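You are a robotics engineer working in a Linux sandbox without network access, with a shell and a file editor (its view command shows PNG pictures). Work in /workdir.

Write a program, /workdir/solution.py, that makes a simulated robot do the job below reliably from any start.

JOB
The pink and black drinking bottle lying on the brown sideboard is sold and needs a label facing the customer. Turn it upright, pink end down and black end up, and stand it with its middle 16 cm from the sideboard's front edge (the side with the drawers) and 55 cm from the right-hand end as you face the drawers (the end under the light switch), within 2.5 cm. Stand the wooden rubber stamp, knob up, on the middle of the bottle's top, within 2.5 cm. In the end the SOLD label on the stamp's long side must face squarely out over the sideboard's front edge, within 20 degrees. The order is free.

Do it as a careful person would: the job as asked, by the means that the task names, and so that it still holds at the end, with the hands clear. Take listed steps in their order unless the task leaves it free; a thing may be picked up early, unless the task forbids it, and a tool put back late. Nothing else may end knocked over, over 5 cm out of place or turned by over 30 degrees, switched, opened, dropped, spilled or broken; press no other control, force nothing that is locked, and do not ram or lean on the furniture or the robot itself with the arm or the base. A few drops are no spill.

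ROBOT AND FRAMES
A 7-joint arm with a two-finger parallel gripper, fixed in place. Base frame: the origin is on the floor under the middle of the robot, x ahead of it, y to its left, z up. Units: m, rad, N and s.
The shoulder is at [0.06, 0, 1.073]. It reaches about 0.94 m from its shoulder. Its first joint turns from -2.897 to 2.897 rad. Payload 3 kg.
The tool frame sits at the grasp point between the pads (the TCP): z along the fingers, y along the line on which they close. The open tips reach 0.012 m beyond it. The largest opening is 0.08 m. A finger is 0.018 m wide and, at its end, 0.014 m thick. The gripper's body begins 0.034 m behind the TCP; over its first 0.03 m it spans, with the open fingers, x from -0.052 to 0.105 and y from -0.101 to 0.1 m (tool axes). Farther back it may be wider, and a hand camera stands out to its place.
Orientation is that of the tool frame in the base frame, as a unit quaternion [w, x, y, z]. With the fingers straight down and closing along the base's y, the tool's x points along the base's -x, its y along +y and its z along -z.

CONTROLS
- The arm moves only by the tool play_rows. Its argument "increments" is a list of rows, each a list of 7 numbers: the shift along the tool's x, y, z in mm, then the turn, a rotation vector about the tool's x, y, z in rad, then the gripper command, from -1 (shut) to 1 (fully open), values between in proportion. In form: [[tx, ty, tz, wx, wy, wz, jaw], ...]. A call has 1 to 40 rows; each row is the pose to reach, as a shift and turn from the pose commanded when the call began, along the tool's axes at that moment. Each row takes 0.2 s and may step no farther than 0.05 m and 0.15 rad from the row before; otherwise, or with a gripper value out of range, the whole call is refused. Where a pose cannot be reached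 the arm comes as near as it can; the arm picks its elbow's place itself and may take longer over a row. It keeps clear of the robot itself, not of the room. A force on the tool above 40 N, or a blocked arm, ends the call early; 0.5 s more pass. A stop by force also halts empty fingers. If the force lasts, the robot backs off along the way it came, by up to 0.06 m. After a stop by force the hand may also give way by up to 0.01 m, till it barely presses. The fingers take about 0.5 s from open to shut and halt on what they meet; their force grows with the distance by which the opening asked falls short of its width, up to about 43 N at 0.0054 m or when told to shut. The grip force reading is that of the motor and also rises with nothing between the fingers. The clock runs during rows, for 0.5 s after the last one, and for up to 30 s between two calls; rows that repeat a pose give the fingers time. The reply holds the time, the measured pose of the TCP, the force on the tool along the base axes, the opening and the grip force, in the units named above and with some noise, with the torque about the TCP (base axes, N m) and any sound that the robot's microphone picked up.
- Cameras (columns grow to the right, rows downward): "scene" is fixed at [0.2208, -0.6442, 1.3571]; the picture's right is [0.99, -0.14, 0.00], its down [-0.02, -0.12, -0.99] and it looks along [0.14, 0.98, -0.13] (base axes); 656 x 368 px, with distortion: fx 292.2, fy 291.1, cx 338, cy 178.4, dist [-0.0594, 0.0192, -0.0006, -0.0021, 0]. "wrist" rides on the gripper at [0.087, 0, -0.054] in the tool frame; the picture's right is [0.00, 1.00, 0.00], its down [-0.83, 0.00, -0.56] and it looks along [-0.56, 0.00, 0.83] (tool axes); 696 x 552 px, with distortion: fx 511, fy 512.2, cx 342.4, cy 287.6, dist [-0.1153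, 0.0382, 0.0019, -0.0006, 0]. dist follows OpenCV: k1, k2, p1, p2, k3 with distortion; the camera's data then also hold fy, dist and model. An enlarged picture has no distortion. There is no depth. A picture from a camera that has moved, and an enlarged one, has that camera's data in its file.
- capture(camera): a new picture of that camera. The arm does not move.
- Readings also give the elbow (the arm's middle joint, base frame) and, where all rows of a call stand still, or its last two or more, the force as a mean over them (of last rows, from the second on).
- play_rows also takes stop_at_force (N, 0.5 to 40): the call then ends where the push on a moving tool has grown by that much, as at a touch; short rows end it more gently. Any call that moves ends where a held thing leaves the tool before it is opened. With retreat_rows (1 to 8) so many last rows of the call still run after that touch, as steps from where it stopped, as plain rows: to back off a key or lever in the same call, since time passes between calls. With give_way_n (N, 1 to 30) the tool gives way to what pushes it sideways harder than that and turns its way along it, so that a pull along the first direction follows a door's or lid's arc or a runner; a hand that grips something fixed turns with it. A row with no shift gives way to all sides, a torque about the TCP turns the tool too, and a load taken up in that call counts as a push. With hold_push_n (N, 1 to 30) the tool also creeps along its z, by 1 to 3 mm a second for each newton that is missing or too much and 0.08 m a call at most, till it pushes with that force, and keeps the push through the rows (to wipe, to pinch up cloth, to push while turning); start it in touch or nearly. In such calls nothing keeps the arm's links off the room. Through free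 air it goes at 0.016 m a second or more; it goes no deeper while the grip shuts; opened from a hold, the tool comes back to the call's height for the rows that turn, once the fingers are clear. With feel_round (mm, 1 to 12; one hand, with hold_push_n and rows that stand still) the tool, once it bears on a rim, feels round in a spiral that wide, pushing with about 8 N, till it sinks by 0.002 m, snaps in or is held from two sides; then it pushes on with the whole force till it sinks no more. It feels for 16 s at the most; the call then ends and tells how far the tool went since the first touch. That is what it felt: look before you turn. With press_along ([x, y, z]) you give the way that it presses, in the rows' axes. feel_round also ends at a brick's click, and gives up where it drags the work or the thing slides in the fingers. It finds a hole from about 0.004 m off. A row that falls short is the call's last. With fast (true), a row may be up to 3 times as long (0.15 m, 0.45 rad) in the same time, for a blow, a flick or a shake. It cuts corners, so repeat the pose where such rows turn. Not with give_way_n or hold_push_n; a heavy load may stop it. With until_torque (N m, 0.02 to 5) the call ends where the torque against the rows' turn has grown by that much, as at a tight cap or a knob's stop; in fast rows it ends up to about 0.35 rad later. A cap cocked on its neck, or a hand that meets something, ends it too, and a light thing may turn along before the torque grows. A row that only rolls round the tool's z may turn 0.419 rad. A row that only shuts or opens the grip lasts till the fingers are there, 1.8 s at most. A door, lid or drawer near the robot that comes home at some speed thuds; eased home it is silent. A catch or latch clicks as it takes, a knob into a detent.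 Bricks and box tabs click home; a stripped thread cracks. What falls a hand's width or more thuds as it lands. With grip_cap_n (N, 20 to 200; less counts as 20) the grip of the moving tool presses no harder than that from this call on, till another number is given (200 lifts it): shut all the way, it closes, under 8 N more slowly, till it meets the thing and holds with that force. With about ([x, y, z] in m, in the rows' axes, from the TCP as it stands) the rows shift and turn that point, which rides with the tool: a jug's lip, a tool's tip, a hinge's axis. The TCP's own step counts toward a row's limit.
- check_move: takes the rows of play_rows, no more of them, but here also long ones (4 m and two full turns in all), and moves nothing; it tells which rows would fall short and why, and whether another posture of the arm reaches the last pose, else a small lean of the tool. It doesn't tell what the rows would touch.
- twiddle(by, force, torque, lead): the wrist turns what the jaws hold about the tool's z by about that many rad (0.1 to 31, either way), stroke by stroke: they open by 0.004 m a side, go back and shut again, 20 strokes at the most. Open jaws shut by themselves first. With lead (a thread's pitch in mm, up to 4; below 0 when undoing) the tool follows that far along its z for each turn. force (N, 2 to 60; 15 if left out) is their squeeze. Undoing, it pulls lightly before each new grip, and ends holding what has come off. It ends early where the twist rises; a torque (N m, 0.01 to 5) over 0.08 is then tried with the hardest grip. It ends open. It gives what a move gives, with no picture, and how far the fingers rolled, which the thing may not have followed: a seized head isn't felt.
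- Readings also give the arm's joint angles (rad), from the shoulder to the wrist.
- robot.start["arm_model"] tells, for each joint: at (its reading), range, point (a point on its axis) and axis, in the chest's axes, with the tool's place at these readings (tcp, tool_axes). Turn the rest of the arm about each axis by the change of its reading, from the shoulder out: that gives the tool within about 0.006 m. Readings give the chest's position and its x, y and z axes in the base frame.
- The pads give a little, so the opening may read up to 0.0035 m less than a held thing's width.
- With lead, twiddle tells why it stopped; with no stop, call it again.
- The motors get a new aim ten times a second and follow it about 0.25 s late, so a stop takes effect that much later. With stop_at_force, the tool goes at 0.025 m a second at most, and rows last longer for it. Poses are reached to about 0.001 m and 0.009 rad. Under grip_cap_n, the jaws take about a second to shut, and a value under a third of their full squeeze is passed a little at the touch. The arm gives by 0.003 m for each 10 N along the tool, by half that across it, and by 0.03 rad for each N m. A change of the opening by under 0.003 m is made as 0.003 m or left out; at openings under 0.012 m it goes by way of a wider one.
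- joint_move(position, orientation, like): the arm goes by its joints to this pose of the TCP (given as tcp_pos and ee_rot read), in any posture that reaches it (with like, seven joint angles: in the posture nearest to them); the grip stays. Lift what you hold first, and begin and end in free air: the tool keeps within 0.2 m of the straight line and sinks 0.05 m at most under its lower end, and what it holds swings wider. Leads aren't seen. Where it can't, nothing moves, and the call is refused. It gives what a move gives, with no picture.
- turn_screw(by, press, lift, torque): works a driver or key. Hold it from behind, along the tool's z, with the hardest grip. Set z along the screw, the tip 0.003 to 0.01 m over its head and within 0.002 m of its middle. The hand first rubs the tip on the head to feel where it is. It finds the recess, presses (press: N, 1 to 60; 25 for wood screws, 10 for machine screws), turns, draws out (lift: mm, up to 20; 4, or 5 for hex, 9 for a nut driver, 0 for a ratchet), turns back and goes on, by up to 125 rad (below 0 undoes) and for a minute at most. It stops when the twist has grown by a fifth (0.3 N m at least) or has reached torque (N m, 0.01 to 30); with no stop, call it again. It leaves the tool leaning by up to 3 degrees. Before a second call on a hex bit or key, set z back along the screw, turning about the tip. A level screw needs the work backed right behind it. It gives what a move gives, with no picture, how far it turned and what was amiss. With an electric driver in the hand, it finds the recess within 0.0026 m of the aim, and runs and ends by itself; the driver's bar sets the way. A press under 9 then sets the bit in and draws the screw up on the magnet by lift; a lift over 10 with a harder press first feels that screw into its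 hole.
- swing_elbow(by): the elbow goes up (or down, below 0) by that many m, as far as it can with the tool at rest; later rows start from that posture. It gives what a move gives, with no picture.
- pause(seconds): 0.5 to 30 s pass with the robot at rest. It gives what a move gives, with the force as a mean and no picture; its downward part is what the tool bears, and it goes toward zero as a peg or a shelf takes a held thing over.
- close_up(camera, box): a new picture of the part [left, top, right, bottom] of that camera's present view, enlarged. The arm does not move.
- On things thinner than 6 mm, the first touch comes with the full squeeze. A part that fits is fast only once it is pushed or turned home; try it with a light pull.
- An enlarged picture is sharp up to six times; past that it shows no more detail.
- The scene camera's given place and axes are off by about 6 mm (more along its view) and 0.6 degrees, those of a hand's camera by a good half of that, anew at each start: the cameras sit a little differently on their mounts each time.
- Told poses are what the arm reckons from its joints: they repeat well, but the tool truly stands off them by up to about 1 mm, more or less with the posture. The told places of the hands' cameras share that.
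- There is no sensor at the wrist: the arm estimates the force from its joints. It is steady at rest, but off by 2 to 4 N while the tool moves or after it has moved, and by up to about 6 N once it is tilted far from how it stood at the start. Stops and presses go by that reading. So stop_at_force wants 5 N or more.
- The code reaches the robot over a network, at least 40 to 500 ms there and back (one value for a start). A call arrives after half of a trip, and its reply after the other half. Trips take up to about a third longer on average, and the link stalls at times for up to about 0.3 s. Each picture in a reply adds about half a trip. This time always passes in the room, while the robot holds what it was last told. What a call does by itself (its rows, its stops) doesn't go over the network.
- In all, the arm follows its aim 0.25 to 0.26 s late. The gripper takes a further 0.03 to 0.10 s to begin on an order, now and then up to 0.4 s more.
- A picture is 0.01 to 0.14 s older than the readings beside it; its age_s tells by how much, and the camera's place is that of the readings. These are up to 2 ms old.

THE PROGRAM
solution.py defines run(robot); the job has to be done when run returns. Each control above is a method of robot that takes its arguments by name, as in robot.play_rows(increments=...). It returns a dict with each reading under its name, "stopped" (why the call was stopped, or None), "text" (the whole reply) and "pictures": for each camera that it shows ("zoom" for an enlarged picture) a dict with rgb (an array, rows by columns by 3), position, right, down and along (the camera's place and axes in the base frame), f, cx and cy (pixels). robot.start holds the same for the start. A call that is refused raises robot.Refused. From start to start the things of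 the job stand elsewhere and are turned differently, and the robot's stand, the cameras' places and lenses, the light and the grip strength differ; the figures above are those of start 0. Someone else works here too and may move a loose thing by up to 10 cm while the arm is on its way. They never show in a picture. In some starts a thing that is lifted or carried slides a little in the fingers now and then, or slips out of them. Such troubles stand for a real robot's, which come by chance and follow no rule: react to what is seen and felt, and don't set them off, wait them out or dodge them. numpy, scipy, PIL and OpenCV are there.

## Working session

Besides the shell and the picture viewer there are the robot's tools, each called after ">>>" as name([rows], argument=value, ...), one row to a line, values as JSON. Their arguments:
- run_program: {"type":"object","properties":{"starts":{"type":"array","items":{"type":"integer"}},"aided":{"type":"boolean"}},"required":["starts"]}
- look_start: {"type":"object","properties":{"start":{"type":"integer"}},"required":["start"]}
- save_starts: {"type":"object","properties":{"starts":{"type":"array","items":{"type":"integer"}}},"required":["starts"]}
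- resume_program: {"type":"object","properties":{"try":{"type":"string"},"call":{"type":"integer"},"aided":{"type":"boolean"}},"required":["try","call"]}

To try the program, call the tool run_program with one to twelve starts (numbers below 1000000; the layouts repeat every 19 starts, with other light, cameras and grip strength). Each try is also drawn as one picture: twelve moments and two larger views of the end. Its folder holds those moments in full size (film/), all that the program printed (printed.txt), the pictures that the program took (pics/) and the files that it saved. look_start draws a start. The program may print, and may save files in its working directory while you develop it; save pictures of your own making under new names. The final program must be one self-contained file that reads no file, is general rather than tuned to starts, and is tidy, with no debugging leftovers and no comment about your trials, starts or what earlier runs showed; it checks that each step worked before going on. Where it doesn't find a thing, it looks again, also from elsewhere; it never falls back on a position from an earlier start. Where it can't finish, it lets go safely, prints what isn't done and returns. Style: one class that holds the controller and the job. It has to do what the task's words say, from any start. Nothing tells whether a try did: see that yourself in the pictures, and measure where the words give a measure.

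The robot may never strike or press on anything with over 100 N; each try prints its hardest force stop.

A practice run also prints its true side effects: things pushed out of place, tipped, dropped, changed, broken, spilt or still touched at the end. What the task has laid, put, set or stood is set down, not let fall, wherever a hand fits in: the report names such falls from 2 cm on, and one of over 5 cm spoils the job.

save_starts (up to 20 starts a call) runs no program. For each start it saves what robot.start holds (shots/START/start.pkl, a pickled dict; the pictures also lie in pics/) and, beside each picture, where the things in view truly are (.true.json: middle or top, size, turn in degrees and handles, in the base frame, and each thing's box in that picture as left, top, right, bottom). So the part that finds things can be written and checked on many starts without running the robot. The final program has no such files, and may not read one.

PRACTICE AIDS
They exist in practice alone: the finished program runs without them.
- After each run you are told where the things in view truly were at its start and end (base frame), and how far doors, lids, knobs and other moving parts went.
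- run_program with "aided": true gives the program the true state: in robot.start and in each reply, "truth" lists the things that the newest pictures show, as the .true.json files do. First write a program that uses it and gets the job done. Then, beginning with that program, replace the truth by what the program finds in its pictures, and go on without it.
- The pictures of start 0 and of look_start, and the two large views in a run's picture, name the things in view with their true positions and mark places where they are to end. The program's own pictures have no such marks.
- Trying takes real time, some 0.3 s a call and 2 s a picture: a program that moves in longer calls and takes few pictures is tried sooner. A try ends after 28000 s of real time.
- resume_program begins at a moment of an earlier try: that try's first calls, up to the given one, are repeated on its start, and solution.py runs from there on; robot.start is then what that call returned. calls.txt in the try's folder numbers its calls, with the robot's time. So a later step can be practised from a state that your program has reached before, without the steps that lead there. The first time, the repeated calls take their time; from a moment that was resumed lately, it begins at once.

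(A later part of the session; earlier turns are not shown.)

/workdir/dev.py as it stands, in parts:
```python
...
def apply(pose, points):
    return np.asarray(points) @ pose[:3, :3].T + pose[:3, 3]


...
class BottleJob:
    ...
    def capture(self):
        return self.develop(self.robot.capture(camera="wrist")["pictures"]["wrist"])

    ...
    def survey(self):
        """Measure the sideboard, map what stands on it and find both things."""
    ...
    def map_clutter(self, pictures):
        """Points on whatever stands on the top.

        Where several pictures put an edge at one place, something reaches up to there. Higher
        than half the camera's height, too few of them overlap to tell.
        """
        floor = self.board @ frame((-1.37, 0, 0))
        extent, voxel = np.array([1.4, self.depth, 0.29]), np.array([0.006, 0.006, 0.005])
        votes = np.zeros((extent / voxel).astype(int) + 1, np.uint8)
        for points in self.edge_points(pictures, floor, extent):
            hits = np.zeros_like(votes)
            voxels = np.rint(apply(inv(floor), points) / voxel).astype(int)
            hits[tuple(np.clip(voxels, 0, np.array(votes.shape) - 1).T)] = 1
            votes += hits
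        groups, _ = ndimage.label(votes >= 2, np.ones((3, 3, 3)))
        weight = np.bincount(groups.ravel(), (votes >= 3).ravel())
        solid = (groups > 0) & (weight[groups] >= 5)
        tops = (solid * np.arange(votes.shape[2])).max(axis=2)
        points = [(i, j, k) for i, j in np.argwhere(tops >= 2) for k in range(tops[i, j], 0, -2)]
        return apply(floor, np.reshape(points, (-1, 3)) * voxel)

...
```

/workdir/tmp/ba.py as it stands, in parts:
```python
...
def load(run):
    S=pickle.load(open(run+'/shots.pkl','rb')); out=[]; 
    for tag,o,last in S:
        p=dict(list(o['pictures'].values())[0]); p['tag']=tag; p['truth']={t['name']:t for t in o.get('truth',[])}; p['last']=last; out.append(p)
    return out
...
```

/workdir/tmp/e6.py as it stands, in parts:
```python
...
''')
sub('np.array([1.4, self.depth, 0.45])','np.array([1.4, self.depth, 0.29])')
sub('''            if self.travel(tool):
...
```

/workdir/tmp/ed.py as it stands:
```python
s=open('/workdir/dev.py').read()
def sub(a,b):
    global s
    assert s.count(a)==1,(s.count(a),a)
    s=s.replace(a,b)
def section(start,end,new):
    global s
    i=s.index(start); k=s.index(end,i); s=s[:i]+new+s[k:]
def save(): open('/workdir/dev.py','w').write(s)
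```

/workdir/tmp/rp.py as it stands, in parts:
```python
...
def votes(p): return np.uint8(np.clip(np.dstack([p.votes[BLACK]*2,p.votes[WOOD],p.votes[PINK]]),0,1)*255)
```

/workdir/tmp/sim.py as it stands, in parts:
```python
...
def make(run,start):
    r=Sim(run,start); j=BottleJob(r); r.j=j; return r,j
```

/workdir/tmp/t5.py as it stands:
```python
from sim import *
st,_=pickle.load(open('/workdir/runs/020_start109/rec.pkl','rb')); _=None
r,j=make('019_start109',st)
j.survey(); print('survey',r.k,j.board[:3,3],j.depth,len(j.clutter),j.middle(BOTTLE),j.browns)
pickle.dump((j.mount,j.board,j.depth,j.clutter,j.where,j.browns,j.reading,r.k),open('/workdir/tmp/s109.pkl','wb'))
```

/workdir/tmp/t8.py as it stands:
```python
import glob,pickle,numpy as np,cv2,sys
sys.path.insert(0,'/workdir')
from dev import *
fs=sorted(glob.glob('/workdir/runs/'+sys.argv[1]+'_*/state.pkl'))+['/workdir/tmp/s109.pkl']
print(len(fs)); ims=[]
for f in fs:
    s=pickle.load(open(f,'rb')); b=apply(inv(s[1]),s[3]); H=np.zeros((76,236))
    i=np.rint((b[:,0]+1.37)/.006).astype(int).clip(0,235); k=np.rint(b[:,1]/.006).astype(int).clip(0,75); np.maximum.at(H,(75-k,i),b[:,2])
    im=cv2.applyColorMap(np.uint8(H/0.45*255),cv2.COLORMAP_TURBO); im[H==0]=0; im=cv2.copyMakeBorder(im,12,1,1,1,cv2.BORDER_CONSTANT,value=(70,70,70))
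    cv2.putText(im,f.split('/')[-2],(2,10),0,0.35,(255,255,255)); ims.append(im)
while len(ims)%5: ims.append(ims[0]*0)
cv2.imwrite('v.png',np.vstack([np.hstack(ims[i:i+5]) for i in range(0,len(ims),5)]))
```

```bash
cd /workdir && python3 tmp/sum.py 022; grep -h "< survey\|< remap" runs/022_*/log.txt | cut -c1-120; cd tmp; timeout 100 python3 t8.py 022; python3 -c "
import cv2; a=cv2.imread('v.png'); cv2.imwrite('v.png',cv2.resize(cv2.vconcat([a[:,:714],a[:,476:]]),None,fx=1.8,fy=1.8,interpolation=0))"
```

```text
42 L4 !travel REFUSED joint_move it found no way there . . B [45/-135>45/120] h(1,2,w71,0.97) . . !travel REFUSED joint_move it found no way there . . S [0/19>0/90] h(1,0,w27,0.98) . . t308.1 lo 0.81 
43 L5 REFUSED joint_move it found no way there . . B [45/-136>45/120] h(2,1,w71,0.95) . . REFUSED joint_move it found no way there . . S [0/125>0/-165] h(0,2,w27,0.98) . . t263.5 lo 0.82 
44 L6 REFUSED joint_move it found no way there !travel REFUSED joint_move it found no way there . . B [45/-135>45/120] h(1,1,w71,0.96) . . REFUSED joint_move it found no way there !travel REFUSED joint_move it found no way there . . S [10/125>10/-165] h(1,3,w25,0.97) STOP:None reach [0.5014 0.5959 1.0452] [0.7, 1.3,  !travel !travel !travel . . t318.8 lo 0.74 
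109 L14 !travel !travel REFUSED joint_move it found no way there . . B [45/-136>45/120] h(2,1,w71,0.94) . . !travel !travel REFUSED joint_move it found no way there . . S [0/-41>0/30] h(2,2,w26,0.86) . . t285.7 lo 0.74 
< survey None board [0.732 0.126 0.8  ] -44.9 depth 0.438 clutter 14807  pic 12 cpu 10.6
< remap None board [0.732 0.126 0.8  ] -44.9 depth 0.438 clutter 27291  pic 24 cpu 13.8
< remap None board [0.732 0.126 0.8  ] -44.9 depth 0.438 clutter 26637  pic 47 cpu 7.7
< survey None board [0.731 0.055 0.801] -45.0 depth 0.442 clutter 13448  pic 11 cpu 9.7
< remap None board [0.731 0.055 0.801] -45.0 depth 0.442 clutter 25220  pic 24 cpu 11.7
< remap None board [0.731 0.055 0.801] -45.0 depth 0.442 clutter 26981  pic 48 cpu 9.6
< survey None board [ 0.732 -0.015  0.801] -44.9 depth 0.438 clutter 15725  pic 11 cpu 12.3
< remap None board [ 0.732 -0.015  0.801] -44.9 depth 0.438 clutter 27301  pic 25 cpu 15.0
< remap None board [ 0.732 -0.015  0.801] -44.9 depth 0.438 clutter 26955  pic 50 cpu 8.9
< survey None board [0.768 0.091 0.799] -44.9 depth 0.438 clutter 12750  pic 12 cpu 9.5
< remap None board [0.768 0.091 0.799] -44.9 depth 0.438 clutter 28311  pic 25 cpu 12.6
< remap None board [0.768 0.091 0.799] -44.9 depth 0.438 clutter 27327  pic 49 cpu 11.9
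5
```

View /workdir/tmp/v.png

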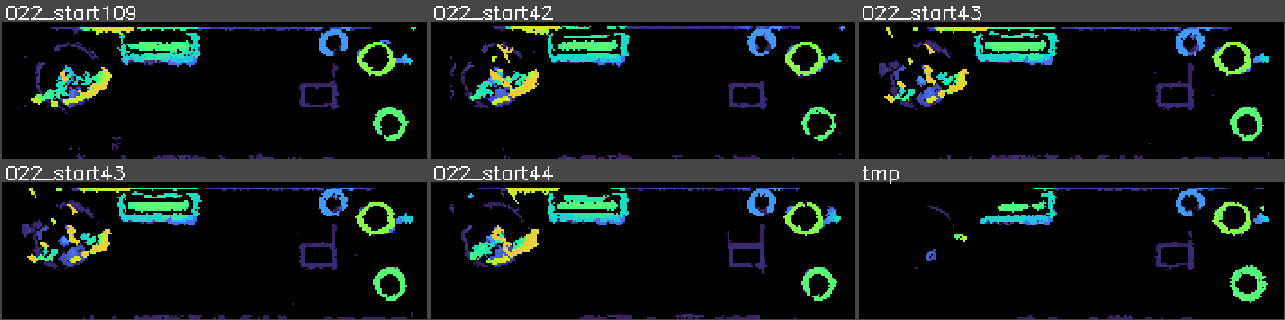

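```bash
cd /workdir && grep -h -B1 -A2 "REFUSED" runs/022_start44/log.txt | cut -c1-260 | head -24; sed -n '/> carry stamp/,$p' runs/022_start44/log.txt | cut -c1-170; python3 - <<'EOF'
import pickle,numpy as np
st,c=pickle.load(open('/workdir/runs/022_start44/rec.pkl','rb'))
for i,(n,k,o) in enumerate(c[:110]):
    if o is None:
        p=[x for x in c[:i] if x[2] and 'tcp_pos' in x[2]][-1][2]
        print('from',p['tcp_pos'],np.round(p['joint angles'],2)); print(' to',np.round(k['position'],3),np.round(k['like'],2))
        for n2,k2,o2 in c[i+1:i+4]: print('   then',n2,o2 and o2.get('tcp_pos'),o2 and o2.get('joint angles'))
EOF
```

```text
   OFFPOSTURE [ 0.51  0.01  0.06  1.74  0.25  0.62 -3.48] [ 0.86  0.01 -0.29  1.73  0.25  0.62 -3.48]
   REFUSED joint_move it found no way there; nothing moved
 < travel False   pic 18 cpu 0.0
   REFUSED joint_move it found no way there; nothing moved
 < recognise 3.70 bottle [0.349 0.747 0.834] tilt 90 yaw 134 err [-1.  1. -2.] truth tilt 90 yaw 135.0 m0.70 pic 25 cpu 1.6
 < recognise 4.21 stamp [0.596 0.564 0.838] tilt 0 yaw -115 err [-1.  1. -1.] truth tilt 0 yaw -115.0 m0.39 pic 25 cpu 5.3
--
   OFFPOSTURE [ 0.79 -0.06 -0.45  1.82  0.2   0.6  -3.46] [ 0.55 -0.06 -0.21  1.82  0.23  0.6  -3.48]
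   REFUSED joint_move it found no way there; nothing moved
 < travel False   pic 42 cpu 0.0
   REFUSED joint_move it found no way there; nothing moved
 < recognise 3.36 bottle [0.492 0.593 0.874] tilt 0 yaw -146 err [-1.  2. -1.] truth tilt 0 yaw 112.0 m0.66 pic 49 cpu 0.7
 < recognise 3.98 stamp [0.597 0.564 0.838] tilt 0 yaw -116 err [-0.  1. -1.] truth tilt 0 yaw -115.0 m0.45 pic 49 cpu 6.5
 > carry stamp call 182 pic 55 t 277.4
   < measure_hold None shift [-0.6  0.2  0.5] turn [-1.4 -2.3  0.1] w 0.0247 m0.97 pic 56 cpu 0.1
   < still_there True bottle [0.492 0.592 0.874] tilt 0 yaw -171 err [-1.  1. -1.] truth tilt 0 yaw 112.0 m0.79 pic 56 cpu 0.1
   stop stopped in row 13: the force on the tool changed by as much as was asked; the commanded pose now lies on the row's line, as far along as the tool got  [0.4913 0.5
   < move False   pic 56 cpu 0.0
   stop None reach [0.5014 0.5959 1.0452] [0.7, 1.3, -2.0]
    < move False   pic 56 cpu 0.0
   < release None   pic 56 cpu 0.0
  < set_down True w 0.0505 q [ 0.87  1.05  0.13  0.46  0.    1.82 -2.47]  pic 56 cpu 0.3
 < carry True w 0.0505 q [ 0.87  1.05  0.13  0.46  0.    1.82 -2.47]  pic 56 cpu 0.4
< transfer True   pic 56 cpu 3.3
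> inspect bottle call 193 pic 56 t 293.6
 < travel False   pic 56 cpu 0.2
 < travel False   pic 56 cpu 0.2
 < travel False   pic 56 cpu 0.2
 < recognise 0.37 bottle [0.493 0.594 0.874] tilt 0 yaw 164 err [ 0.  3. -1.] truth tilt 0 yaw 112.0 m0.62 pic 57 cpu 0.1
 < sharpen False bottle [0.493 0.594 0.874] tilt 0 yaw 164 err [ 0.  3. -1.] truth tilt 0 yaw 112.0 m0.87 pic 57 cpu 0.0
 < recognise 0.73 bottle [0.493 0.594 0.874] tilt 0 yaw 164 err [ 0.  3. -1.] truth tilt 0 yaw 112.0 m0.59 pic 58 cpu 0.2
 < sharpen True bottle [0.492 0.593 0.874] tilt 0 yaw 166 err [-1.  2. -1.] truth tilt 0 yaw 112.0 m0.89 pic 58 cpu 0.2
< inspect None   pic 58 cpu 2.2
> inspect stamp call 201 pic 58 t 305.1
 < recognise 0.46 stamp [0.494 0.594 0.988] tilt 0 yaw -45 err [-0.  1. -1.] truth tilt 0 yaw -46.0 m0.66 pic 59 cpu 0.7
 < sharpen False stamp [0.494 0.594 0.988] tilt 0 yaw -45 err [-0.  1. -1.] truth tilt 0 yaw -46.0 m0.96 pic 59 cpu 0.0
 < recognise 0.91 stamp [0.494 0.594 0.988] tilt 0 yaw -45 err [-0.  1. -1.] truth tilt 0 yaw -46.0 m0.66 pic 60 cpu 0.7
 < sharpen True stamp [0.494 0.594 0.988] tilt 0 yaw -46 err [-0.  1. -1.] truth tilt 0 yaw -46.0 m0.95 pic 60 cpu 0.2
< inspect None   pic 60 cpu 2.9
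END t 318.8 calls 209 pics 60 cpu 60.82879749Traceback (most recent call last):
  File "<stdin>", line 2, in <module>
FileNotFoundError: [Errno 2] No such file or directory: '/workdir/runs/022_start44/rec.pkl'
```

```bash
cd /workdir && cat > tmp/e8.py <<'EOF'
import sys; sys.path.insert(0,'/workdir/tmp')
from ed import *
sub('''        Where several pictures put an edge at one place, something reaches up to there. Higher
        than half the camera's height, too few of them overlap to tell.
''','''        Where several pictures put an edge at one place, something reaches up to there. High
        up, where few of them overlap, that counts only if it is joined to something lower.
''')
sub('np.array([1.4, self.depth, 0.29])','np.array([1.4, self.depth, 0.45])')
sub('''        weight = np.bincount(groups.ravel(), (votes >= 3).ravel())
''','''        layers = np.arange(votes.shape[2])
        weight = np.bincount(groups.ravel(), ((votes >= 3) & (layers * voxel[2] < 0.28)).ravel())
''')
sub('tops = (solid * np.arange(votes.shape[2])).max(axis=2)','tops = (solid * layers).max(axis=2)')
save()
EOF
python3 tmp/e8.py && python3 -m py_compile dev.py && awk 'length>100' dev.py; cd tmp; timeout 300 python3 t5.py | cut -c1-100
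cat > t10.py <<'EOF'
from sim import *
import gc
ims=[]
def hm(j,name):
    b=apply(inv(j.board),j.clutter); H=np.zeros((76,236))
    i=np.rint((b[:,0]+1.37)/.006).astype(int).clip(0,235); k=np.rint(b[:,1]/.006).astype(int).clip(0,75); np.maximum.at(H,(75-k,i),b[:,2])
    im=cv2.applyColorMap(np.uint8(H/0.45*255),cv2.COLORMAP_TURBO); im[H==0]=0; im=cv2.copyMakeBorder(im,12,1,1,1,cv2.BORDER_CONSTANT,value=(70,70,70))
    cv2.putText(im,name,(2,10),0,0.35,(255,255,255)); ims.append(im)
for run,src in (('019_start109','020_start109'),('016_start3','016_start3'),('017_start17','017_start17'),('022_start109','020_start109')):
    st,_=pickle.load(open(f'/workdir/runs/{src}/rec.pkl','rb')); _=None; gc.collect()
    r,j=make(run,st); j.survey(); hm(j,run)
    if run[:3]=='022':
        P=[]
        for k in range(12): P.append(j.capture())
        j.clutter=j.map_clutter(P); hm(j,'remap')
cv2.imwrite('v.png',np.hstack(ims))
EOF
timeout 550 python3 t10.py | grep -v "is off"
```

```text
survey 12 [0.73068127 0.1260065  0.79940324] 0.438 14381 [0.31362704 0.78119135 0.83520324] [(0.27, 
```

View /workdir/tmp/v.png

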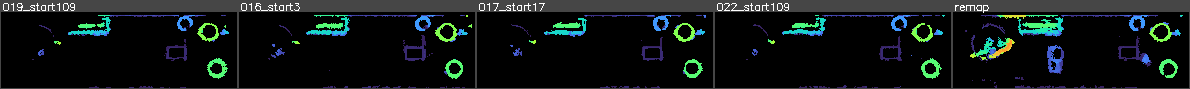

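```bash
cd /workdir && cp dev.py solution.py && cp dev.py tmp/dev_v6.py
```

```text
(no output)
```

>>> run_program(starts=[112,113,114,115,116,117,118,128,147,200,201,202], aided=false)

```text
start 112: the program ran to its end; ended at 149 s after 100 calls; force stops 0; side effects: none; picture: runs/023_start112/film.png
truly, at the start (base frame, m): child flask middle [0.315, 0.711, 0.836], turned 135.0 degrees; sideboard top top [0.421, 0.676, 0.8], turned -45.0 degrees; rubber stamp middle [0.588, 0.334, 0.839], turned -115.0 degrees; ink pad middle [0.679, 0.452, 0.808], turned -45.0 degrees; tall stick tin middle [0.757, 0.191, 0.895], turned 135.0 degrees
truly, at the end (base frame, m): child flask middle [0.458, 0.56, 0.875], turned 111.0 degrees; sideboard top top [0.421, 0.676, 0.8], turned -45.0 degrees; rubber stamp middle [0.457, 0.561, 0.989], turned -46.0 degrees
truly, parts that move: light switch rocker turns from -7 (shut) to 7 (open) degrees: 7 at the start, 7 to 7 on the way, 7 at the end; second light switch rocker turns from -7 (shut) to 7 (open) degrees: 7 at the start, 7 to 7 on the way, 7 at the end; third light switch rocker turns from -7 (shut) to 7 (open) degrees: 7 at the start, 7 to 7 on the way, 7 at the end; radio tuning knob turns from 0 (shut) to 270 (open) degrees: 0 at the start, 0 to 0 on the way, 0 at the end; radio volume knob turns from 0 (shut) to 270 (open) degrees: 0 at the start, 0 to 0 on the way, 0 at the end; top sideboard drawer slides from 0 (shut) to 328 (open) mm: 0 at the start, 0 to 0 on the way, 0 at the end; rechargeable desk fan speed dial turns from 0 (shut) to 120 (open) degrees: 0 at the start, 0 to 0 on the way, 0 at the end; second socket switch turns from -7 (shut) to 7 (open) degrees: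 7 at the start, 7 to 7 on the way, 7 at the end

start 113: the program ran to its end; ended at 161 s after 104 calls; force stops 0; side effects: none; picture: runs/023_start113/film.png
truly, at the start (base frame, m): child flask middle [0.279, 0.675, 0.836], turned 135.0 degrees; sideboard top top [0.386, 0.641, 0.8], turned -45.0 degrees; rubber stamp middle [0.397, 0.356, 0.839], turned -115.0 degrees
truly, at the end (base frame, m): child flask middle [0.42, 0.523, 0.875], turned 127.0 degrees; sideboard top top [0.386, 0.641, 0.8], turned -45.0 degrees; rubber stamp middle [0.42, 0.524, 0.989], turned -46.0 degrees
truly, parts that move: radio tuning knob turns from 0 (shut) to 270 (open) degrees: 0 at the start, 0 to 0 on the way, 0 at the end; radio volume knob turns from 0 (shut) to 270 (open) degrees: 0 at the start, 0 to 0 on the way, 0 at the end; top sideboard drawer slides from 0 (shut) to 328 (open) mm: 0 at the start, 0 to 0 on the way, 0 at the end

start 114: the program ran to its end; ended at 155 s after 98 calls; force stops 0; side effects: none; picture: runs/023_start114/film.png
truly, at the start (base frame, m): child flask middle [0.35, 0.675, 0.836], turned 135.0 degrees; sideboard top top [0.457, 0.641, 0.8], turned -45.0 degrees; rubber stamp middle [0.734, 0.303, 0.839], turned -115.0 degrees
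truly, at the end (base frame, m): child flask middle [0.493, 0.522, 0.875], turned 112.0 degrees; sideboard top top [0.457, 0.641, 0.8], turned -45.0 degrees; rubber stamp middle [0.494, 0.524, 0.989], turned -45.0 degrees
truly, parts that move: light switch rocker turns from -7 (shut) to 7 (open) degrees: 7 at the start, 7 to 7 on the way, 7 at the end; second light switch rocker turns from -7 (shut) to 7 (open) degrees: 7 at the start, 7 to 7 on the way, 7 at the end; third light switch rocker turns from -7 (shut) to 7 (open) degrees: 7 at the start, 7 to 7 on the way, 7 at the end; radio volume knob turns from 0 (shut) to 270 (open) degrees: 0 at the start, 0 to 0 on the way, 0 at the end; top sideboard drawer slides from 0 (shut) to 328 (open) mm: 0 at the start, 0 to 0 on the way, 0 at the end; rechargeable desk fan vanes turns from 0 (shut) to 180 (open) degrees: 0 at the start, 0 to 0 on the way, 0 at the end; radio tuning knob turns from 0 (shut) to 270 (open) degrees: 0 at the start, 0 to 0 on the way, 0 at the end; right sideboard door turns from 0 (shut) to 108 (open) degrees: 0 at the start, 0 to 0 on the way, 0 at the end

start 115: the program ran to its end; ended at 196 s after 102 calls; force stops 0; side effects: none; picture: runs/023_start115/film.png
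truly, at the start (base frame, m): child flask middle [0.244, 0.711, 0.836], turned 135.0 degrees; sideboard top top [0.351, 0.676, 0.8], turned -45.0 degrees; rubber stamp middle [0.568, 0.245, 0.839], turned -115.0 degrees
truly, at the end (base frame, m): child flask middle [0.386, 0.559, 0.875], turned 125.0 degrees; sideboard top top [0.351, 0.676, 0.8], turned -45.0 degrees; rubber stamp middle [0.384, 0.559, 0.989], turned -45.0 degrees
truly, parts that move: radio tuning knob turns from 0 (shut) to 270 (open) degrees: 0 at the start, 0 to 0 on the way, 0 at the end; radio volume knob turns from 0 (shut) to 270 (open) degrees: 0 at the start, 0 to 0 on the way, 0 at the end; top sideboard drawer slides from 0 (shut) to 328 (open) mm: 0 at the start, 0 to 0 on the way, 0 at the end; rechargeable desk fan speed dial turns from 0 (shut) to 120 (open) degrees: 0 at the start, 0 to 0 on the way, 0 at the end; rechargeable desk fan vanes turns from 0 (shut) to 180 (open) degrees: 0 at the start, 0 to 0 on the way, 0 at the end; right sideboard door turns from 0 (shut) to 108 (open) degrees: 0 at the start, 0 to 0 on the way, 0 at the end

start 116: the program ran to its end; ended at 164 s after 116 calls; force stops 0; side effects: none; picture: runs/023_start116/film.png
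truly, at the start (base frame, m): child flask middle [0.385, 0.711, 0.836], turned 135.0 degrees; sideboard top top [0.492, 0.676, 0.8], turned -45.0 degrees; rubber stamp middle [0.569, 0.481, 0.839], turned -115.0 degrees; tall stick tin middle [0.827, 0.191, 0.895], turned 135.0 degrees; ink pad middle [0.749, 0.452, 0.808], turned -45.0 degrees
truly, at the end (base frame, m): child flask middle [0.528, 0.558, 0.875], turned 81.0 degrees; sideboard top top [0.492, 0.676, 0.8], turned -45.0 degrees; rubber stamp middle [0.53, 0.558, 0.989], turned -45.0 degrees
truly, parts that move: top sideboard drawer slides from 0 (shut) to 328 (open) mm: 0 at the start, 0 to 0 on the way, 0 at the end; radio tuning knob turns from 0 (shut) to 270 (open) degrees: 0 at the start, 0 to 0 on the way, 0 at the end; radio volume knob turns from 0 (shut) to 270 (open) degrees: 0 at the start, 0 to 0 on the way, 0 at the end

start 117: the program ran to its end; ended at 161 s after 102 calls; force stops 0; side effects: none; picture: runs/023_start117/film.png
truly, at the start (base frame, m): child flask middle [0.279, 0.675, 0.836], turned 135.0 degrees; sideboard top top [0.386, 0.641, 0.8], turned -45.0 degrees; rubber stamp middle [0.551, 0.466, 0.839], turned -115.0 degrees
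truly, at the end (base frame, m): child flask middle [0.422, 0.525, 0.875], turned 111.0 degrees; sideboard top top [0.386, 0.641, 0.8], turned -45.0 degrees; rubber stamp middle [0.422, 0.526, 0.989], turned -49.0 degrees
truly, parts that move: radio tuning knob turns from 0 (shut) to 270 (open) degrees: 0 at the start, 0 to 0 on the way, 0 at the end; radio volume knob turns from 0 (shut) to 270 (open) degrees: 0 at the start, 0 to 0 on the way, 0 at the end; top sideboard drawer slides from 0 (shut) to 328 (open) mm: 0 at the start, 0 to 0 on the way, 0 at the end

start 118: the program ran to its end; ended at 168 s after 101 calls; force stops 0; side effects: none; picture: runs/023_start118/film.png
truly, at the start (base frame, m): child flask middle [0.315, 0.711, 0.836], turned 135.0 degrees; sideboard top top [0.421, 0.676, 0.8], turned -45.0 degrees; rubber stamp middle [0.617, 0.3, 0.839], turned -115.0 degrees
truly, at the end (base frame, m): child flask middle [0.455, 0.559, 0.875], turned 111.0 degrees; sideboard top top [0.421, 0.676, 0.8], turned -45.0 degrees; rubber stamp middle [0.455, 0.559, 0.989], turned -44.0 degrees
truly, parts that move: light switch rocker turns from -7 (shut) to 7 (open) degrees: 7 at the start, 7 to 7 on the way, 7 at the end; second light switch rocker turns from -7 (shut) to 7 (open) degrees: 7 at the start, 7 to 7 on the way, 7 at the end; third light switch rocker turns from -7 (shut) to 7 (open) degrees: 7 at the start, 7 to 7 on the way, 7 at the end; radio tuning knob turns from 0 (shut) to 270 (open) degrees: 0 at the start, 0 to 0 on the way, 0 at the end; radio volume knob turns from 0 (shut) to 270 (open) degrees: 0 at the start, 0 to 0 on the way, 0 at the end; top sideboard drawer slides from 0 (shut) to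 328 (open) mm: 0 at the start, 0 to 0 on the way, 0 at the end; rechargeable desk fan vanes turns from 0 (shut) to 180 (open) degrees: 0 at the start, 0 to 0 on the way, 0 at the end; right sideboard door turns from 0 (shut) to 108 (open) degrees: 0 at the start, 0 to 0 on the way, 0 at the end

start 128: the program ran to its end; ended at 143 s after 101 calls; force stops 0; side effects: none; picture: runs/023_start128/film.png
truly, at the start (base frame, m): child flask middle [0.315, 0.781, 0.836], turned 135.0 degrees; sideboard top top [0.421, 0.747, 0.8], turned -45.0 degrees; rubber stamp middle [0.698, 0.4, 0.839], turned -115.0 degrees
truly, at the end (base frame, m): child flask middle [0.455, 0.631, 0.875], turned 110.0 degrees; sideboard top top [0.421, 0.747, 0.8], turned -45.0 degrees; rubber stamp middle [0.456, 0.632, 0.989], turned -49.0 degrees
truly, parts that move: light switch rocker turns from -7 (shut) to 7 (open) degrees: 7 at the start, 7 to 7 on the way, 7 at the end; second light switch rocker turns from -7 (shut) to 7 (open) degrees: 7 at the start, 7 to 7 on the way, 7 at the end; third light switch rocker turns from -7 (shut) to 7 (open) degrees: 7 at the start, 7 to 7 on the way, 7 at the end; radio tuning knob turns from 0 (shut) to 270 (open) degrees: 0 at the start, 0 to 0 on the way, 0 at the end; radio volume knob turns from 0 (shut) to 270 (open) degrees: 0 at the start, 0 to 0 on the way, 0 at the end; top sideboard drawer slides from 0 (shut) to 328 (open) mm: 0 at the start, 0 to 0 on the way, 0 at the end; rechargeable desk fan speed dial turns from 0 (shut) to 120 (open) degrees: 0 at the start, 0 to 0 on the way, 0 at the end; rechargeable desk fan vanes turns from 0 (shut) to 180 (open) degrees: 0 at the start, 0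 to 0 on the way, 0 at the end

start 147: the program ran to its end; ended at 142 s after 102 calls; force stops 0; side effects: none; picture: runs/023_start147/film.png
truly, at the start (base frame, m): child flask middle [0.315, 0.781, 0.836], turned 135.0 degrees; sideboard top top [0.421, 0.747, 0.8], turned -45.0 degrees; rubber stamp middle [0.698, 0.4, 0.839], turned -115.0 degrees
truly, at the end (base frame, m): child flask middle [0.456, 0.631, 0.875], turned 109.0 degrees; sideboard top top [0.421, 0.747, 0.8], turned -45.0 degrees; rubber stamp middle [0.456, 0.632, 0.989], turned -47.0 degrees
truly, parts that move: light switch rocker turns from -7 (shut) to 7 (open) degrees: 7 at the start, 7 to 7 on the way, 7 at the end; second light switch rocker turns from -7 (shut) to 7 (open) degrees: 7 at the start, 7 to 7 on the way, 7 at the end; third light switch rocker turns from -7 (shut) to 7 (open) degrees: 7 at the start, 7 to 7 on the way, 7 at the end; radio tuning knob turns from 0 (shut) to 270 (open) degrees: 0 at the start, 0 to 0 on the way, 0 at the end; radio volume knob turns from 0 (shut) to 270 (open) degrees: 0 at the start, 0 to 0 on the way, 0 at the end; top sideboard drawer slides from 0 (shut) to 328 (open) mm: 0 at the start, 0 to 0 on the way, 0 at the end; rechargeable desk fan speed dial turns from 0 (shut) to 120 (open) degrees: 0 at the start, 0 to 0 on the way, 0 at the end; rechargeable desk fan vanes turns from 0 (shut) to 180 (open) degrees: 0 at the start, 0 to 0 on the way, 0 at the end

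start 200: the program ran to its end; ended at 187 s after 105 calls; force stops 0; side effects: none; picture: runs/023_start200/film.png
truly, at the start (base frame, m): child flask middle [0.279, 0.746, 0.836], turned 135.0 degrees; sideboard top top [0.386, 0.711, 0.8], turned -45.0 degrees; rubber stamp middle [0.496, 0.465, 0.839], turned -115.0 degrees
truly, at the end (base frame, m): child flask middle [0.421, 0.595, 0.875], turned 142.0 degrees; sideboard top top [0.386, 0.711, 0.8], turned -45.0 degrees; rubber stamp middle [0.42, 0.596, 0.989], turned -46.0 degrees
truly, parts that move: light switch rocker turns from -7 (shut) to 7 (open) degrees: 7 at the start, 7 to 7 on the way, 7 at the end; second light switch rocker turns from -7 (shut) to 7 (open) degrees: 7 at the start, 7 to 7 on the way, 7 at the end; third light switch rocker turns from -7 (shut) to 7 (open) degrees: 7 at the start, 7 to 7 on the way, 7 at the end; radio tuning knob turns from 0 (shut) to 270 (open) degrees: 0 at the start, 0 to 0 on the way, 0 at the end; radio volume knob turns from 0 (shut) to 270 (open) degrees: 0 at the start, 0 to 0 on the way, 0 at the end; top sideboard drawer slides from 0 (shut) to 328 (open) mm: 0 at the start, 0 to 0 on the way, 0 at the end; rechargeable desk fan speed dial turns from 0 (shut) to 120 (open) degrees: 0 at the start, 0 to 0 on the way, 0 at the end; rechargeable desk fan vanes turns from 0 (shut) to 180 (open) degrees: 0 at the start, 0 to 0 on the way, 0 at the end

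start 201: the program ran to its end; ended at 144 s after 102 calls; force stops 0; side effects: none; picture: runs/023_start201/film.png
truly, at the start (base frame, m): child flask middle [0.279, 0.675, 0.836], turned 135.0 degrees; sideboard top top [0.386, 0.641, 0.8], turned -45.0 degrees; rubber stamp middle [0.466, 0.364, 0.839], turned -115.0 degrees; radio tuning knob middle [0.396, 0.779, 0.856], turned to 0.0 degrees (shut 0.0, open 270.0)
truly, at the end (base frame, m): child flask middle [0.421, 0.522, 0.875], turned 126.0 degrees; sideboard top top [0.386, 0.641, 0.8], turned -45.0 degrees; rubber stamp middle [0.423, 0.524, 0.989], turned -46.0 degrees
truly, parts that move: radio tuning knob turns from 0 (shut) to 270 (open) degrees: 0 at the start, 0 to 0 on the way, 0 at the end; light switch rocker turns from -7 (shut) to 7 (open) degrees: 7 at the start, 7 to 7 on the way, 7 at the end; second light switch rocker turns from -7 (shut) to 7 (open) degrees: 7 at the start, 7 to 7 on the way, 7 at the end; third light switch rocker turns from -7 (shut) to 7 (open) degrees: 7 at the start, 7 to 7 on the way, 7 at the end; top sideboard drawer slides from 0 (shut) to 328 (open) mm: 0 at the start, 0 to 0 on the way, 0 at the end; radio volume knob turns from 0 (shut) to 270 (open) degrees: 0 at the start, 0 to 0 on the way, 0 at the end

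start 202: the program ran to its end; ended at 205 s after 109 calls; force stops 0; side effects: none; picture: runs/023_start202/film.png
truly, at the start (base frame, m): child flask middle [0.315, 0.64, 0.836], turned 135.0 degrees; sideboard top top [0.421, 0.605, 0.8], turned -45.0 degrees; rubber stamp middle [0.625, 0.491, 0.839], turned -115.0 degrees; ink pad middle [0.679, 0.382, 0.808], turned -45.0 degrees
truly, at the end (base frame, m): child flask middle [0.456, 0.488, 0.875], turned 112.0 degrees; sideboard top top [0.421, 0.605, 0.8], turned -45.0 degrees; rubber stamp middle [0.457, 0.488, 0.989], turned -45.0 degrees
truly, parts that move: light switch rocker turns from -7 (shut) to 7 (open) degrees: 7 at the start, 7 to 7 on the way, 7 at the end; second light switch rocker turns from -7 (shut) to 7 (open) degrees: 7 at the start, 7 to 7 on the way, 7 at the end; third light switch rocker turns from -7 (shut) to 7 (open) degrees: 7 at the start, 7 to 7 on the way, 7 at the end; radio tuning knob turns from 0 (shut) to 270 (open) degrees: 0 at the start, 0 to 0 on the way, 0 at the end; radio volume knob turns from 0 (shut) to 270 (open) degrees: 0 at the start, 0 to 0 on the way, 0 at the end; second socket switch turns from -7 (shut) to 7 (open) degrees: 7 at the start, 7 to 7 on the way, 7 at the end; socket switch turns from -7 (shut) to 7 (open) degrees: -7 at the start, -7 to -7 on the way, -7 at the end
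```

View /workdir/runs/023_start147/film.png

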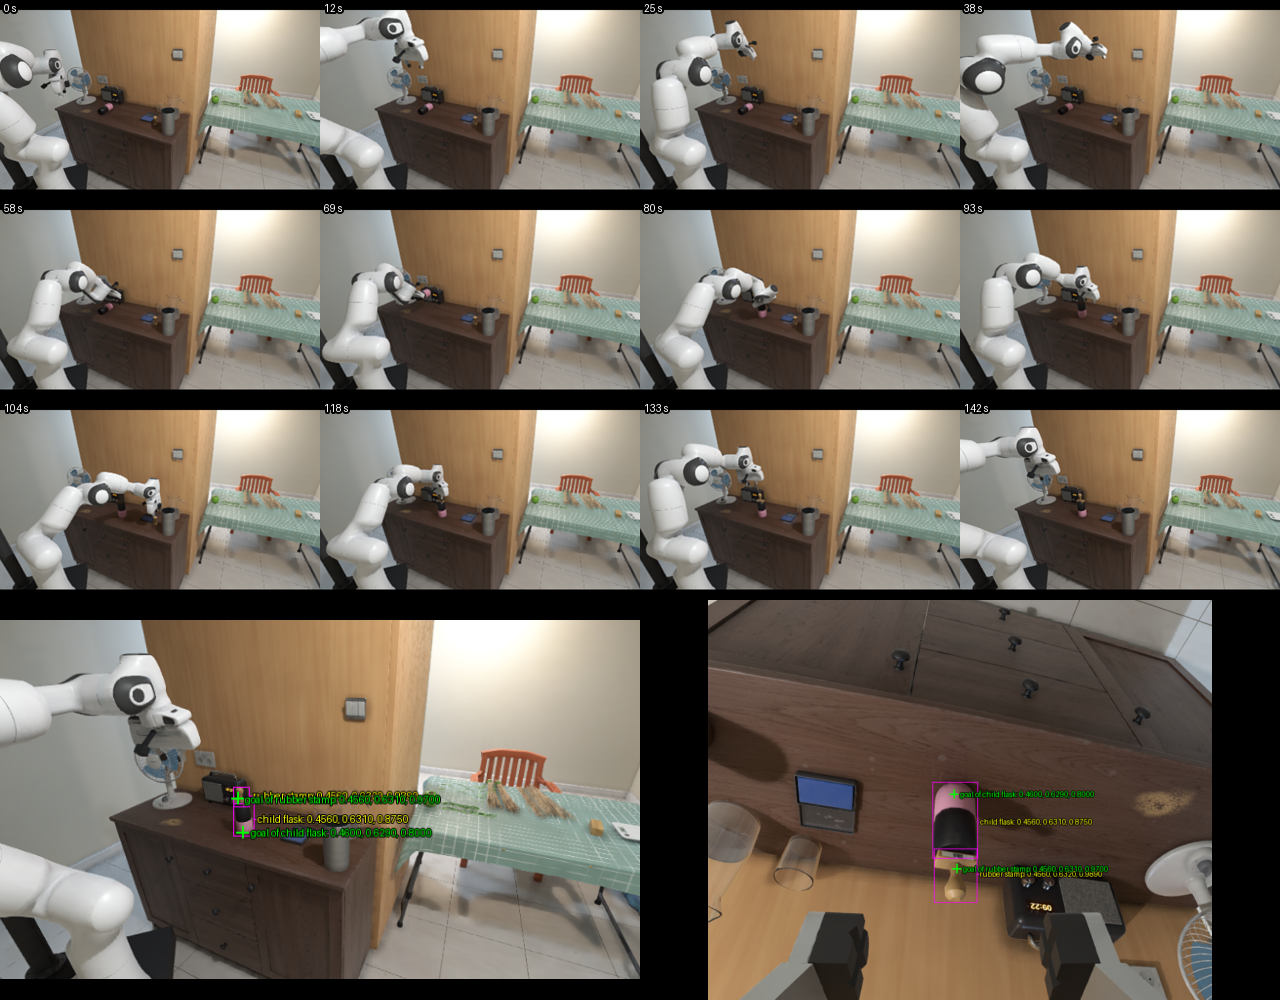

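>>> run_program(starts=[5021,5022,5023,5024,5025,5029,5031,5032,70001,345678,812345,999983], aided=false)

```text
start 5021: the program ran to its end; ended at 200 s after 111 calls; force stops 0; side effects: none; picture: runs/024_start5021/film.png
truly, at the start (base frame, m): child flask middle [0.315, 0.64, 0.836], turned 135.0 degrees; sideboard top top [0.421, 0.605, 0.8], turned -45.0 degrees; rubber stamp middle [0.515, 0.249, 0.839], turned -115.0 degrees; tall stick tin middle [0.757, 0.12, 0.895], turned 135.0 degrees; ink pad middle [0.679, 0.382, 0.808], turned -45.0 degrees
truly, at the end (base frame, m): child flask middle [0.457, 0.489, 0.875], turned 111.0 degrees; sideboard top top [0.421, 0.605, 0.8], turned -45.0 degrees; rubber stamp middle [0.457, 0.49, 0.989], turned -46.0 degrees
truly, parts that move: radio tuning knob turns from 0 (shut) to 270 (open) degrees: 0 at the start, 0 to 0 on the way, 0 at the end; radio volume knob turns from 0 (shut) to 270 (open) degrees: 0 at the start, 0 to 0 on the way, 0 at the end; top sideboard drawer slides from 0 (shut) to 328 (open) mm: 0 at the start, 0 to 0 on the way, 0 at the end; right sideboard door turns from 0 (shut) to 108 (open) degrees: 0 at the start, 0 to 0 on the way, 0 at the end

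start 5022: the program ran to its end; ended at 199 s after 110 calls; force stops 0; side effects: none; picture: runs/024_start5022/film.png
truly, at the start (base frame, m): child flask middle [0.35, 0.746, 0.836], turned 135.0 degrees; sideboard top top [0.457, 0.711, 0.8], turned -45.0 degrees; rubber stamp middle [0.597, 0.563, 0.839], turned -115.0 degrees
truly, at the end (base frame, m): child flask middle [0.492, 0.594, 0.875], turned 112.0 degrees; sideboard top top [0.457, 0.711, 0.8], turned -45.0 degrees; rubber stamp middle [0.494, 0.596, 0.989], turned -46.0 degrees
truly, parts that move: radio tuning knob turns from 0 (shut) to 270 (open) degrees: 0 at the start, 0 to 0 on the way, 0 at the end; radio volume knob turns from 0 (shut) to 270 (open) degrees: 0 at the start, 0 to 0 on the way, 0 at the end; top sideboard drawer slides from 0 (shut) to 328 (open) mm: 0 at the start, 0 to 0 on the way, 0 at the end

start 5023: the program ran to its end; ended at 141 s after 99 calls; force stops 0; side effects: none; picture: runs/024_start5023/film.png
truly, at the start (base frame, m): child flask middle [0.315, 0.711, 0.836], turned 135.0 degrees; sideboard top top [0.421, 0.676, 0.8], turned -45.0 degrees; rubber stamp middle [0.688, 0.309, 0.839], turned -115.0 degrees
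truly, at the end (base frame, m): child flask middle [0.458, 0.559, 0.875], turned 111.0 degrees; sideboard top top [0.421, 0.676, 0.8], turned -45.0 degrees; rubber stamp middle [0.459, 0.559, 0.989], turned -46.0 degrees
truly, parts that move: light switch rocker turns from -7 (shut) to 7 (open) degrees: 7 at the start, 7 to 7 on the way, 7 at the end; second light switch rocker turns from -7 (shut) to 7 (open) degrees: 7 at the start, 7 to 7 on the way, 7 at the end; third light switch rocker turns from -7 (shut) to 7 (open) degrees: 7 at the start, 7 to 7 on the way, 7 at the end; radio tuning knob turns from 0 (shut) to 270 (open) degrees: 0 at the start, 0 to 0 on the way, 0 at the end; radio volume knob turns from 0 (shut) to 270 (open) degrees: 0 at the start, 0 to 0 on the way, 0 at the end; top sideboard drawer slides from 0 (shut) to 328 (open) mm: 0 at the start, 0 to 0 on the way, 0 at the end; rechargeable desk fan vanes turns from 0 (shut) to 180 (open) degrees: 0 at the start, 0 to 0 on the way, 0 at the end; right sideboard door turns from 0 (shut) to 108 (open) degrees: 0 at the start, 0 to 0 on the way, 0 at the end

start 5024: the program ran to its end; ended at 182 s after 116 calls; force stops 0; side effects: none; picture: runs/024_start5024/film.png
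truly, at the start (base frame, m): child flask middle [0.35, 0.746, 0.836], turned 135.0 degrees; sideboard top top [0.457, 0.711, 0.8], turned -45.0 degrees; rubber stamp middle [0.613, 0.325, 0.839], turned -115.0 degrees
truly, at the end (base frame, m): child flask middle [0.495, 0.591, 0.875], turned 111.0 degrees; sideboard top top [0.457, 0.711, 0.8], turned -45.0 degrees; rubber stamp middle [0.495, 0.594, 0.989], turned -45.0 degrees
truly, parts that move: radio tuning knob turns from 0 (shut) to 270 (open) degrees: 0 at the start, 0 to 0 on the way, 0 at the end; radio volume knob turns from 0 (shut) to 270 (open) degrees: 0 at the start, 0 to 0 on the way, 0 at the end; top sideboard drawer slides from 0 (shut) to 328 (open) mm: 0 at the start, 0 to 0 on the way, 0 at the end; rechargeable desk fan speed dial turns from 0 (shut) to 120 (open) degrees: 0 at the start, 0 to 0 on the way, 0 at the end; rechargeable desk fan vanes turns from 0 (shut) to 180 (open) degrees: 0 at the start, 0 to 0 on the way, 0 at the end; right sideboard door turns from 0 (shut) to 108 (open) degrees: 0 at the start, 0 to 0 on the way, 0 at the end

start 5025: the program ran to its end; ended at 184 s after 102 calls; force stops 0; side effects: none; picture: runs/024_start5025/film.png
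truly, at the start (base frame, m): child flask middle [0.279, 0.675, 0.836], turned 135.0 degrees; sideboard top top [0.386, 0.641, 0.8], turned -45.0 degrees; rubber stamp middle [0.663, 0.248, 0.839], turned -115.0 degrees
truly, at the end (base frame, m): child flask middle [0.421, 0.523, 0.875], turned 126.0 degrees; sideboard top top [0.386, 0.641, 0.8], turned -45.0 degrees; rubber stamp middle [0.422, 0.524, 0.989], turned -44.0 degrees
truly, parts that move: radio tuning knob turns from 0 (shut) to 270 (open) degrees: 0 at the start, 0 to 0 on the way, 0 at the end; radio volume knob turns from 0 (shut) to 270 (open) degrees: 0 at the start, 0 to 0 on the way, 0 at the end; top sideboard drawer slides from 0 (shut) to 328 (open) mm: 0 at the start, 0 to 0 on the way, 0 at the end; right sideboard door turns from 0 (shut) to 108 (open) degrees: 0 at the start, 0 to 0 on the way, 0 at the end

start 5029: the program ran to its end; ended at 161 s after 105 calls; force stops 0; side effects: none; picture: runs/024_start5029/film.png
truly, at the start (base frame, m): child flask middle [0.279, 0.746, 0.836], turned 135.0 degrees; sideboard top top [0.386, 0.711, 0.8], turned -45.0 degrees; rubber stamp middle [0.492, 0.434, 0.839], turned -115.0 degrees
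truly, at the end (base frame, m): child flask middle [0.422, 0.592, 0.875], turned 124.0 degrees; sideboard top top [0.386, 0.711, 0.8], turned -45.0 degrees; rubber stamp middle [0.421, 0.593, 0.989], turned -47.0 degrees
truly, parts that move: radio tuning knob turns from 0 (shut) to 270 (open) degrees: 0 at the start, 0 to 0 on the way, 0 at the end; radio volume knob turns from 0 (shut) to 270 (open) degrees: 0 at the start, 0 to 0 on the way, 0 at the end; top sideboard drawer slides from 0 (shut) to 328 (open) mm: 0 at the start, 0 to 0 on the way, 0 at the end; rechargeable desk fan speed dial turns from 0 (shut) to 120 (open) degrees: 0 at the start, 0 to 0 on the way, 0 at the end; rechargeable desk fan vanes turns from 0 (shut) to 180 (open) degrees: 0 at the start, 0 to 0 on the way, 0 at the end

start 5031: the program ran to its end; ended at 152 s after 107 calls; force stops 0; side effects: none; picture: runs/024_start5031/film.png
truly, at the start (base frame, m): child flask middle [0.385, 0.711, 0.836], turned 135.0 degrees; sideboard top top [0.492, 0.676, 0.8], turned -45.0 degrees; rubber stamp middle [0.537, 0.397, 0.839], turned -115.0 degrees
truly, at the end (base frame, m): child flask middle [0.528, 0.557, 0.875], turned 110.0 degrees; sideboard top top [0.492, 0.676, 0.8], turned -45.0 degrees; rubber stamp middle [0.529, 0.56, 0.989], turned -45.0 degrees
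truly, parts that move: light switch rocker turns from -7 (shut) to 7 (open) degrees: 7 at the start, 7 to 7 on the way, 7 at the end; second light switch rocker turns from -7 (shut) to 7 (open) degrees: 7 at the start, 7 to 7 on the way, 7 at the end; third light switch rocker turns from -7 (shut) to 7 (open) degrees: 7 at the start, 7 to 7 on the way, 7 at the end; radio tuning knob turns from 0 (shut) to 270 (open) degrees: 0 at the start, 0 to 0 on the way, 0 at the end; radio volume knob turns from 0 (shut) to 270 (open) degrees: 0 at the start, 0 to 0 on the way, 0 at the end; top sideboard drawer slides from 0 (shut) to 328 (open) mm: 0 at the start, 0 to 0 on the way, 0 at the end; second socket switch turns from -7 (shut) to 7 (open) degrees: 7 at the start, 7 to 7 on the way, 7 at the end

start 5032: the program ran to its end; ended at 168 s after 103 calls; force stops 0; side effects: none; picture: runs/024_start5032/film.png
truly, at the start (base frame, m): child flask middle [0.315, 0.711, 0.836], turned 135.0 degrees; sideboard top top [0.421, 0.676, 0.8], turned -45.0 degrees; rubber stamp middle [0.564, 0.378, 0.839], turned -115.0 degrees
truly, at the end (base frame, m): child flask middle [0.458, 0.559, 0.875], turned 110.0 degrees; sideboard top top [0.421, 0.676, 0.8], turned -45.0 degrees; rubber stamp middle [0.459, 0.56, 0.989], turned -45.0 degrees
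truly, parts that move: radio tuning knob turns from 0 (shut) to 270 (open) degrees: 0 at the start, 0 to 0 on the way, 0 at the end; radio volume knob turns from 0 (shut) to 270 (open) degrees: 0 at the start, 0 to 0 on the way, 0 at the end; rechargeable desk fan speed dial turns from 0 (shut) to 120 (open) degrees: 0 at the start, 0 to 0 on the way, 0 at the end; second socket switch turns from -7 (shut) to 7 (open) degrees: 7 at the start, 7 to 7 on the way, 7 at the end; rechargeable desk fan vanes turns from 0 (shut) to 180 (open) degrees: 0 at the start, 0 to 0 on the way, 0 at the end; socket switch turns from -7 (shut) to 7 (open) degrees: -7 at the start, -7 to -7 on the way, -7 at the end; top sideboard drawer slides from 0 (shut) to 328 (open) mm: 0 at the start, 0 to 0 on the way, 0 at the end

start 70001: the program ran to its end; ended at 160 s after 106 calls; force stops 0; side effects: none; picture: runs/024_start70001/film.png
truly, at the start (base frame, m): child flask middle [0.315, 0.64, 0.836], turned 135.0 degrees; sideboard top top [0.421, 0.605, 0.8], turned -45.0 degrees; rubber stamp middle [0.515, 0.249, 0.839], turned -115.0 degrees; ink pad middle [0.679, 0.382, 0.808], turned -45.0 degrees
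truly, at the end (base frame, m): child flask middle [0.455, 0.49, 0.875], turned 111.0 degrees; sideboard top top [0.421, 0.605, 0.8], turned -45.0 degrees; rubber stamp middle [0.456, 0.493, 0.989], turned -45.0 degrees
truly, parts that move: light switch rocker turns from -7 (shut) to 7 (open) degrees: 7 at the start, 7 to 7 on the way, 7 at the end; second light switch rocker turns from -7 (shut) to 7 (open) degrees: 7 at the start, 7 to 7 on the way, 7 at the end; third light switch rocker turns from -7 (shut) to 7 (open) degrees: 7 at the start, 7 to 7 on the way, 7 at the end; radio tuning knob turns from 0 (shut) to 270 (open) degrees: 0 at the start, 0 to 0 on the way, 0 at the end; radio volume knob turns from 0 (shut) to 270 (open) degrees: 0 at the start, 0 to 0 on the way, 0 at the end; top sideboard drawer slides from 0 (shut) to 328 (open) mm: 0 at the start, 0 to 0 on the way, 0 at the end; rechargeable desk fan speed dial turns from 0 (shut) to 120 (open) degrees: 0 at the start, 0 to 0 on the way, 0 at the end; second socket switch turns from -7 (shut) to 7 (open) degrees: 7 at the start, 7 to 7 on the way, 7 at the end

start 345678: the program ran to its end; ended at 152 s after 104 calls; force stops 0; side effects: none; picture: runs/024_start345678/film.png
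truly, at the start (base frame, m): child flask middle [0.279, 0.675, 0.836], turned 135.0 degrees; sideboard top top [0.386, 0.641, 0.8], turned -45.0 degrees; rubber stamp middle [0.466, 0.364, 0.839], turned -115.0 degrees; tall stick tin middle [0.721, 0.156, 0.895], turned 135.0 degrees
truly, at the end (base frame, m): child flask middle [0.421, 0.522, 0.875], turned 127.0 degrees; sideboard top top [0.386, 0.641, 0.8], turned -45.0 degrees; rubber stamp middle [0.421, 0.523, 0.989], turned -45.0 degrees
truly, parts that move: radio tuning knob turns from 0 (shut) to 270 (open) degrees: 0 at the start, 0 to 0 on the way, 0 at the end; radio volume knob turns from 0 (shut) to 270 (open) degrees: 0 at the start, 0 to 0 on the way, 0 at the end; top sideboard drawer slides from 0 (shut) to 328 (open) mm: 0 at the start, 0 to 0 on the way, 0 at the end; rechargeable desk fan speed dial turns from 0 (shut) to 120 (open) degrees: 0 at the start, 0 to 0 on the way, 0 at the end; second socket switch turns from -7 (shut) to 7 (open) degrees: 7 at the start, 7 to 7 on the way, 7 at the end; rechargeable desk fan vanes turns from 0 (shut) to 180 (open) degrees: 0 at the start, 0 to 0 on the way, 0 at the end; socket switch turns from -7 (shut) to 7 (open) degrees: -7 at the start, -7 to -7 on the way, -7 at the end

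start 812345: the program ran to its end; ended at 187 s after 98 calls; force stops 0; side effects: none; picture: runs/024_start812345/film.png
truly, at the start (base frame, m): child flask middle [0.35, 0.675, 0.836], turned 135.0 degrees; sideboard top top [0.457, 0.641, 0.8], turned -45.0 degrees; rubber stamp middle [0.734, 0.303, 0.839], turned -115.0 degrees
truly, at the end (base frame, m): child flask middle [0.493, 0.524, 0.875], turned 110.0 degrees; sideboard top top [0.457, 0.641, 0.8], turned -45.0 degrees; rubber stamp middle [0.494, 0.525, 0.989], turned -46.0 degrees
truly, parts that move: radio tuning knob turns from 0 (shut) to 270 (open) degrees: 0 at the start, 0 to 0 on the way, 0 at the end; radio volume knob turns from 0 (shut) to 270 (open) degrees: 0 at the start, 0 to 0 on the way, 0 at the end; top sideboard drawer slides from 0 (shut) to 328 (open) mm: 0 at the start, 0 to 0 on the way, 0 at the end; rechargeable desk fan speed dial turns from 0 (shut) to 120 (open) degrees: 0 at the start, 0 to 0 on the way, 0 at the end; rechargeable desk fan vanes turns from 0 (shut) to 180 (open) degrees: 0 at the start, 0 to 0 on the way, 0 at the end; right sideboard door turns from 0 (shut) to 108 (open) degrees: 0 at the start, 0 to 0 on the way, 0 at the end

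start 999983: the program ran to its end; ended at 158 s after 106 calls; force stops 0; side effects: none; picture: runs/024_start999983/film.png
truly, at the start (base frame, m): child flask middle [0.279, 0.746, 0.836], turned 135.0 degrees; sideboard top top [0.386, 0.711, 0.8], turned -45.0 degrees; rubber stamp middle [0.492, 0.434, 0.839], turned -115.0 degrees
truly, at the end (base frame, m): child flask middle [0.421, 0.594, 0.875], turned 126.0 degrees; sideboard top top [0.386, 0.711, 0.8], turned -45.0 degrees; rubber stamp middle [0.422, 0.594, 0.989], turned -45.0 degrees
truly, parts that move: light switch rocker turns from -7 (shut) to 7 (open) degrees: 7 at the start, 7 to 7 on the way, 7 at the end; second light switch rocker turns from -7 (shut) to 7 (open) degrees: 7 at the start, 7 to 7 on the way, 7 at the end; third light switch rocker turns from -7 (shut) to 7 (open) degrees: 7 at the start, 7 to 7 on the way, 7 at the end; radio tuning knob turns from 0 (shut) to 270 (open) degrees: 0 at the start, 0 to 0 on the way, 0 at the end; radio volume knob turns from 0 (shut) to 270 (open) degrees: 0 at the start, 0 to 0 on the way, 0 at the end; top sideboard drawer slides from 0 (shut) to 328 (open) mm: 0 at the start, 0 to 0 on the way, 0 at the end; rechargeable desk fan vanes turns from 0 (shut) to 180 (open) degrees: 0 at the start, 0 to 0 on the way, 0 at the end
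```

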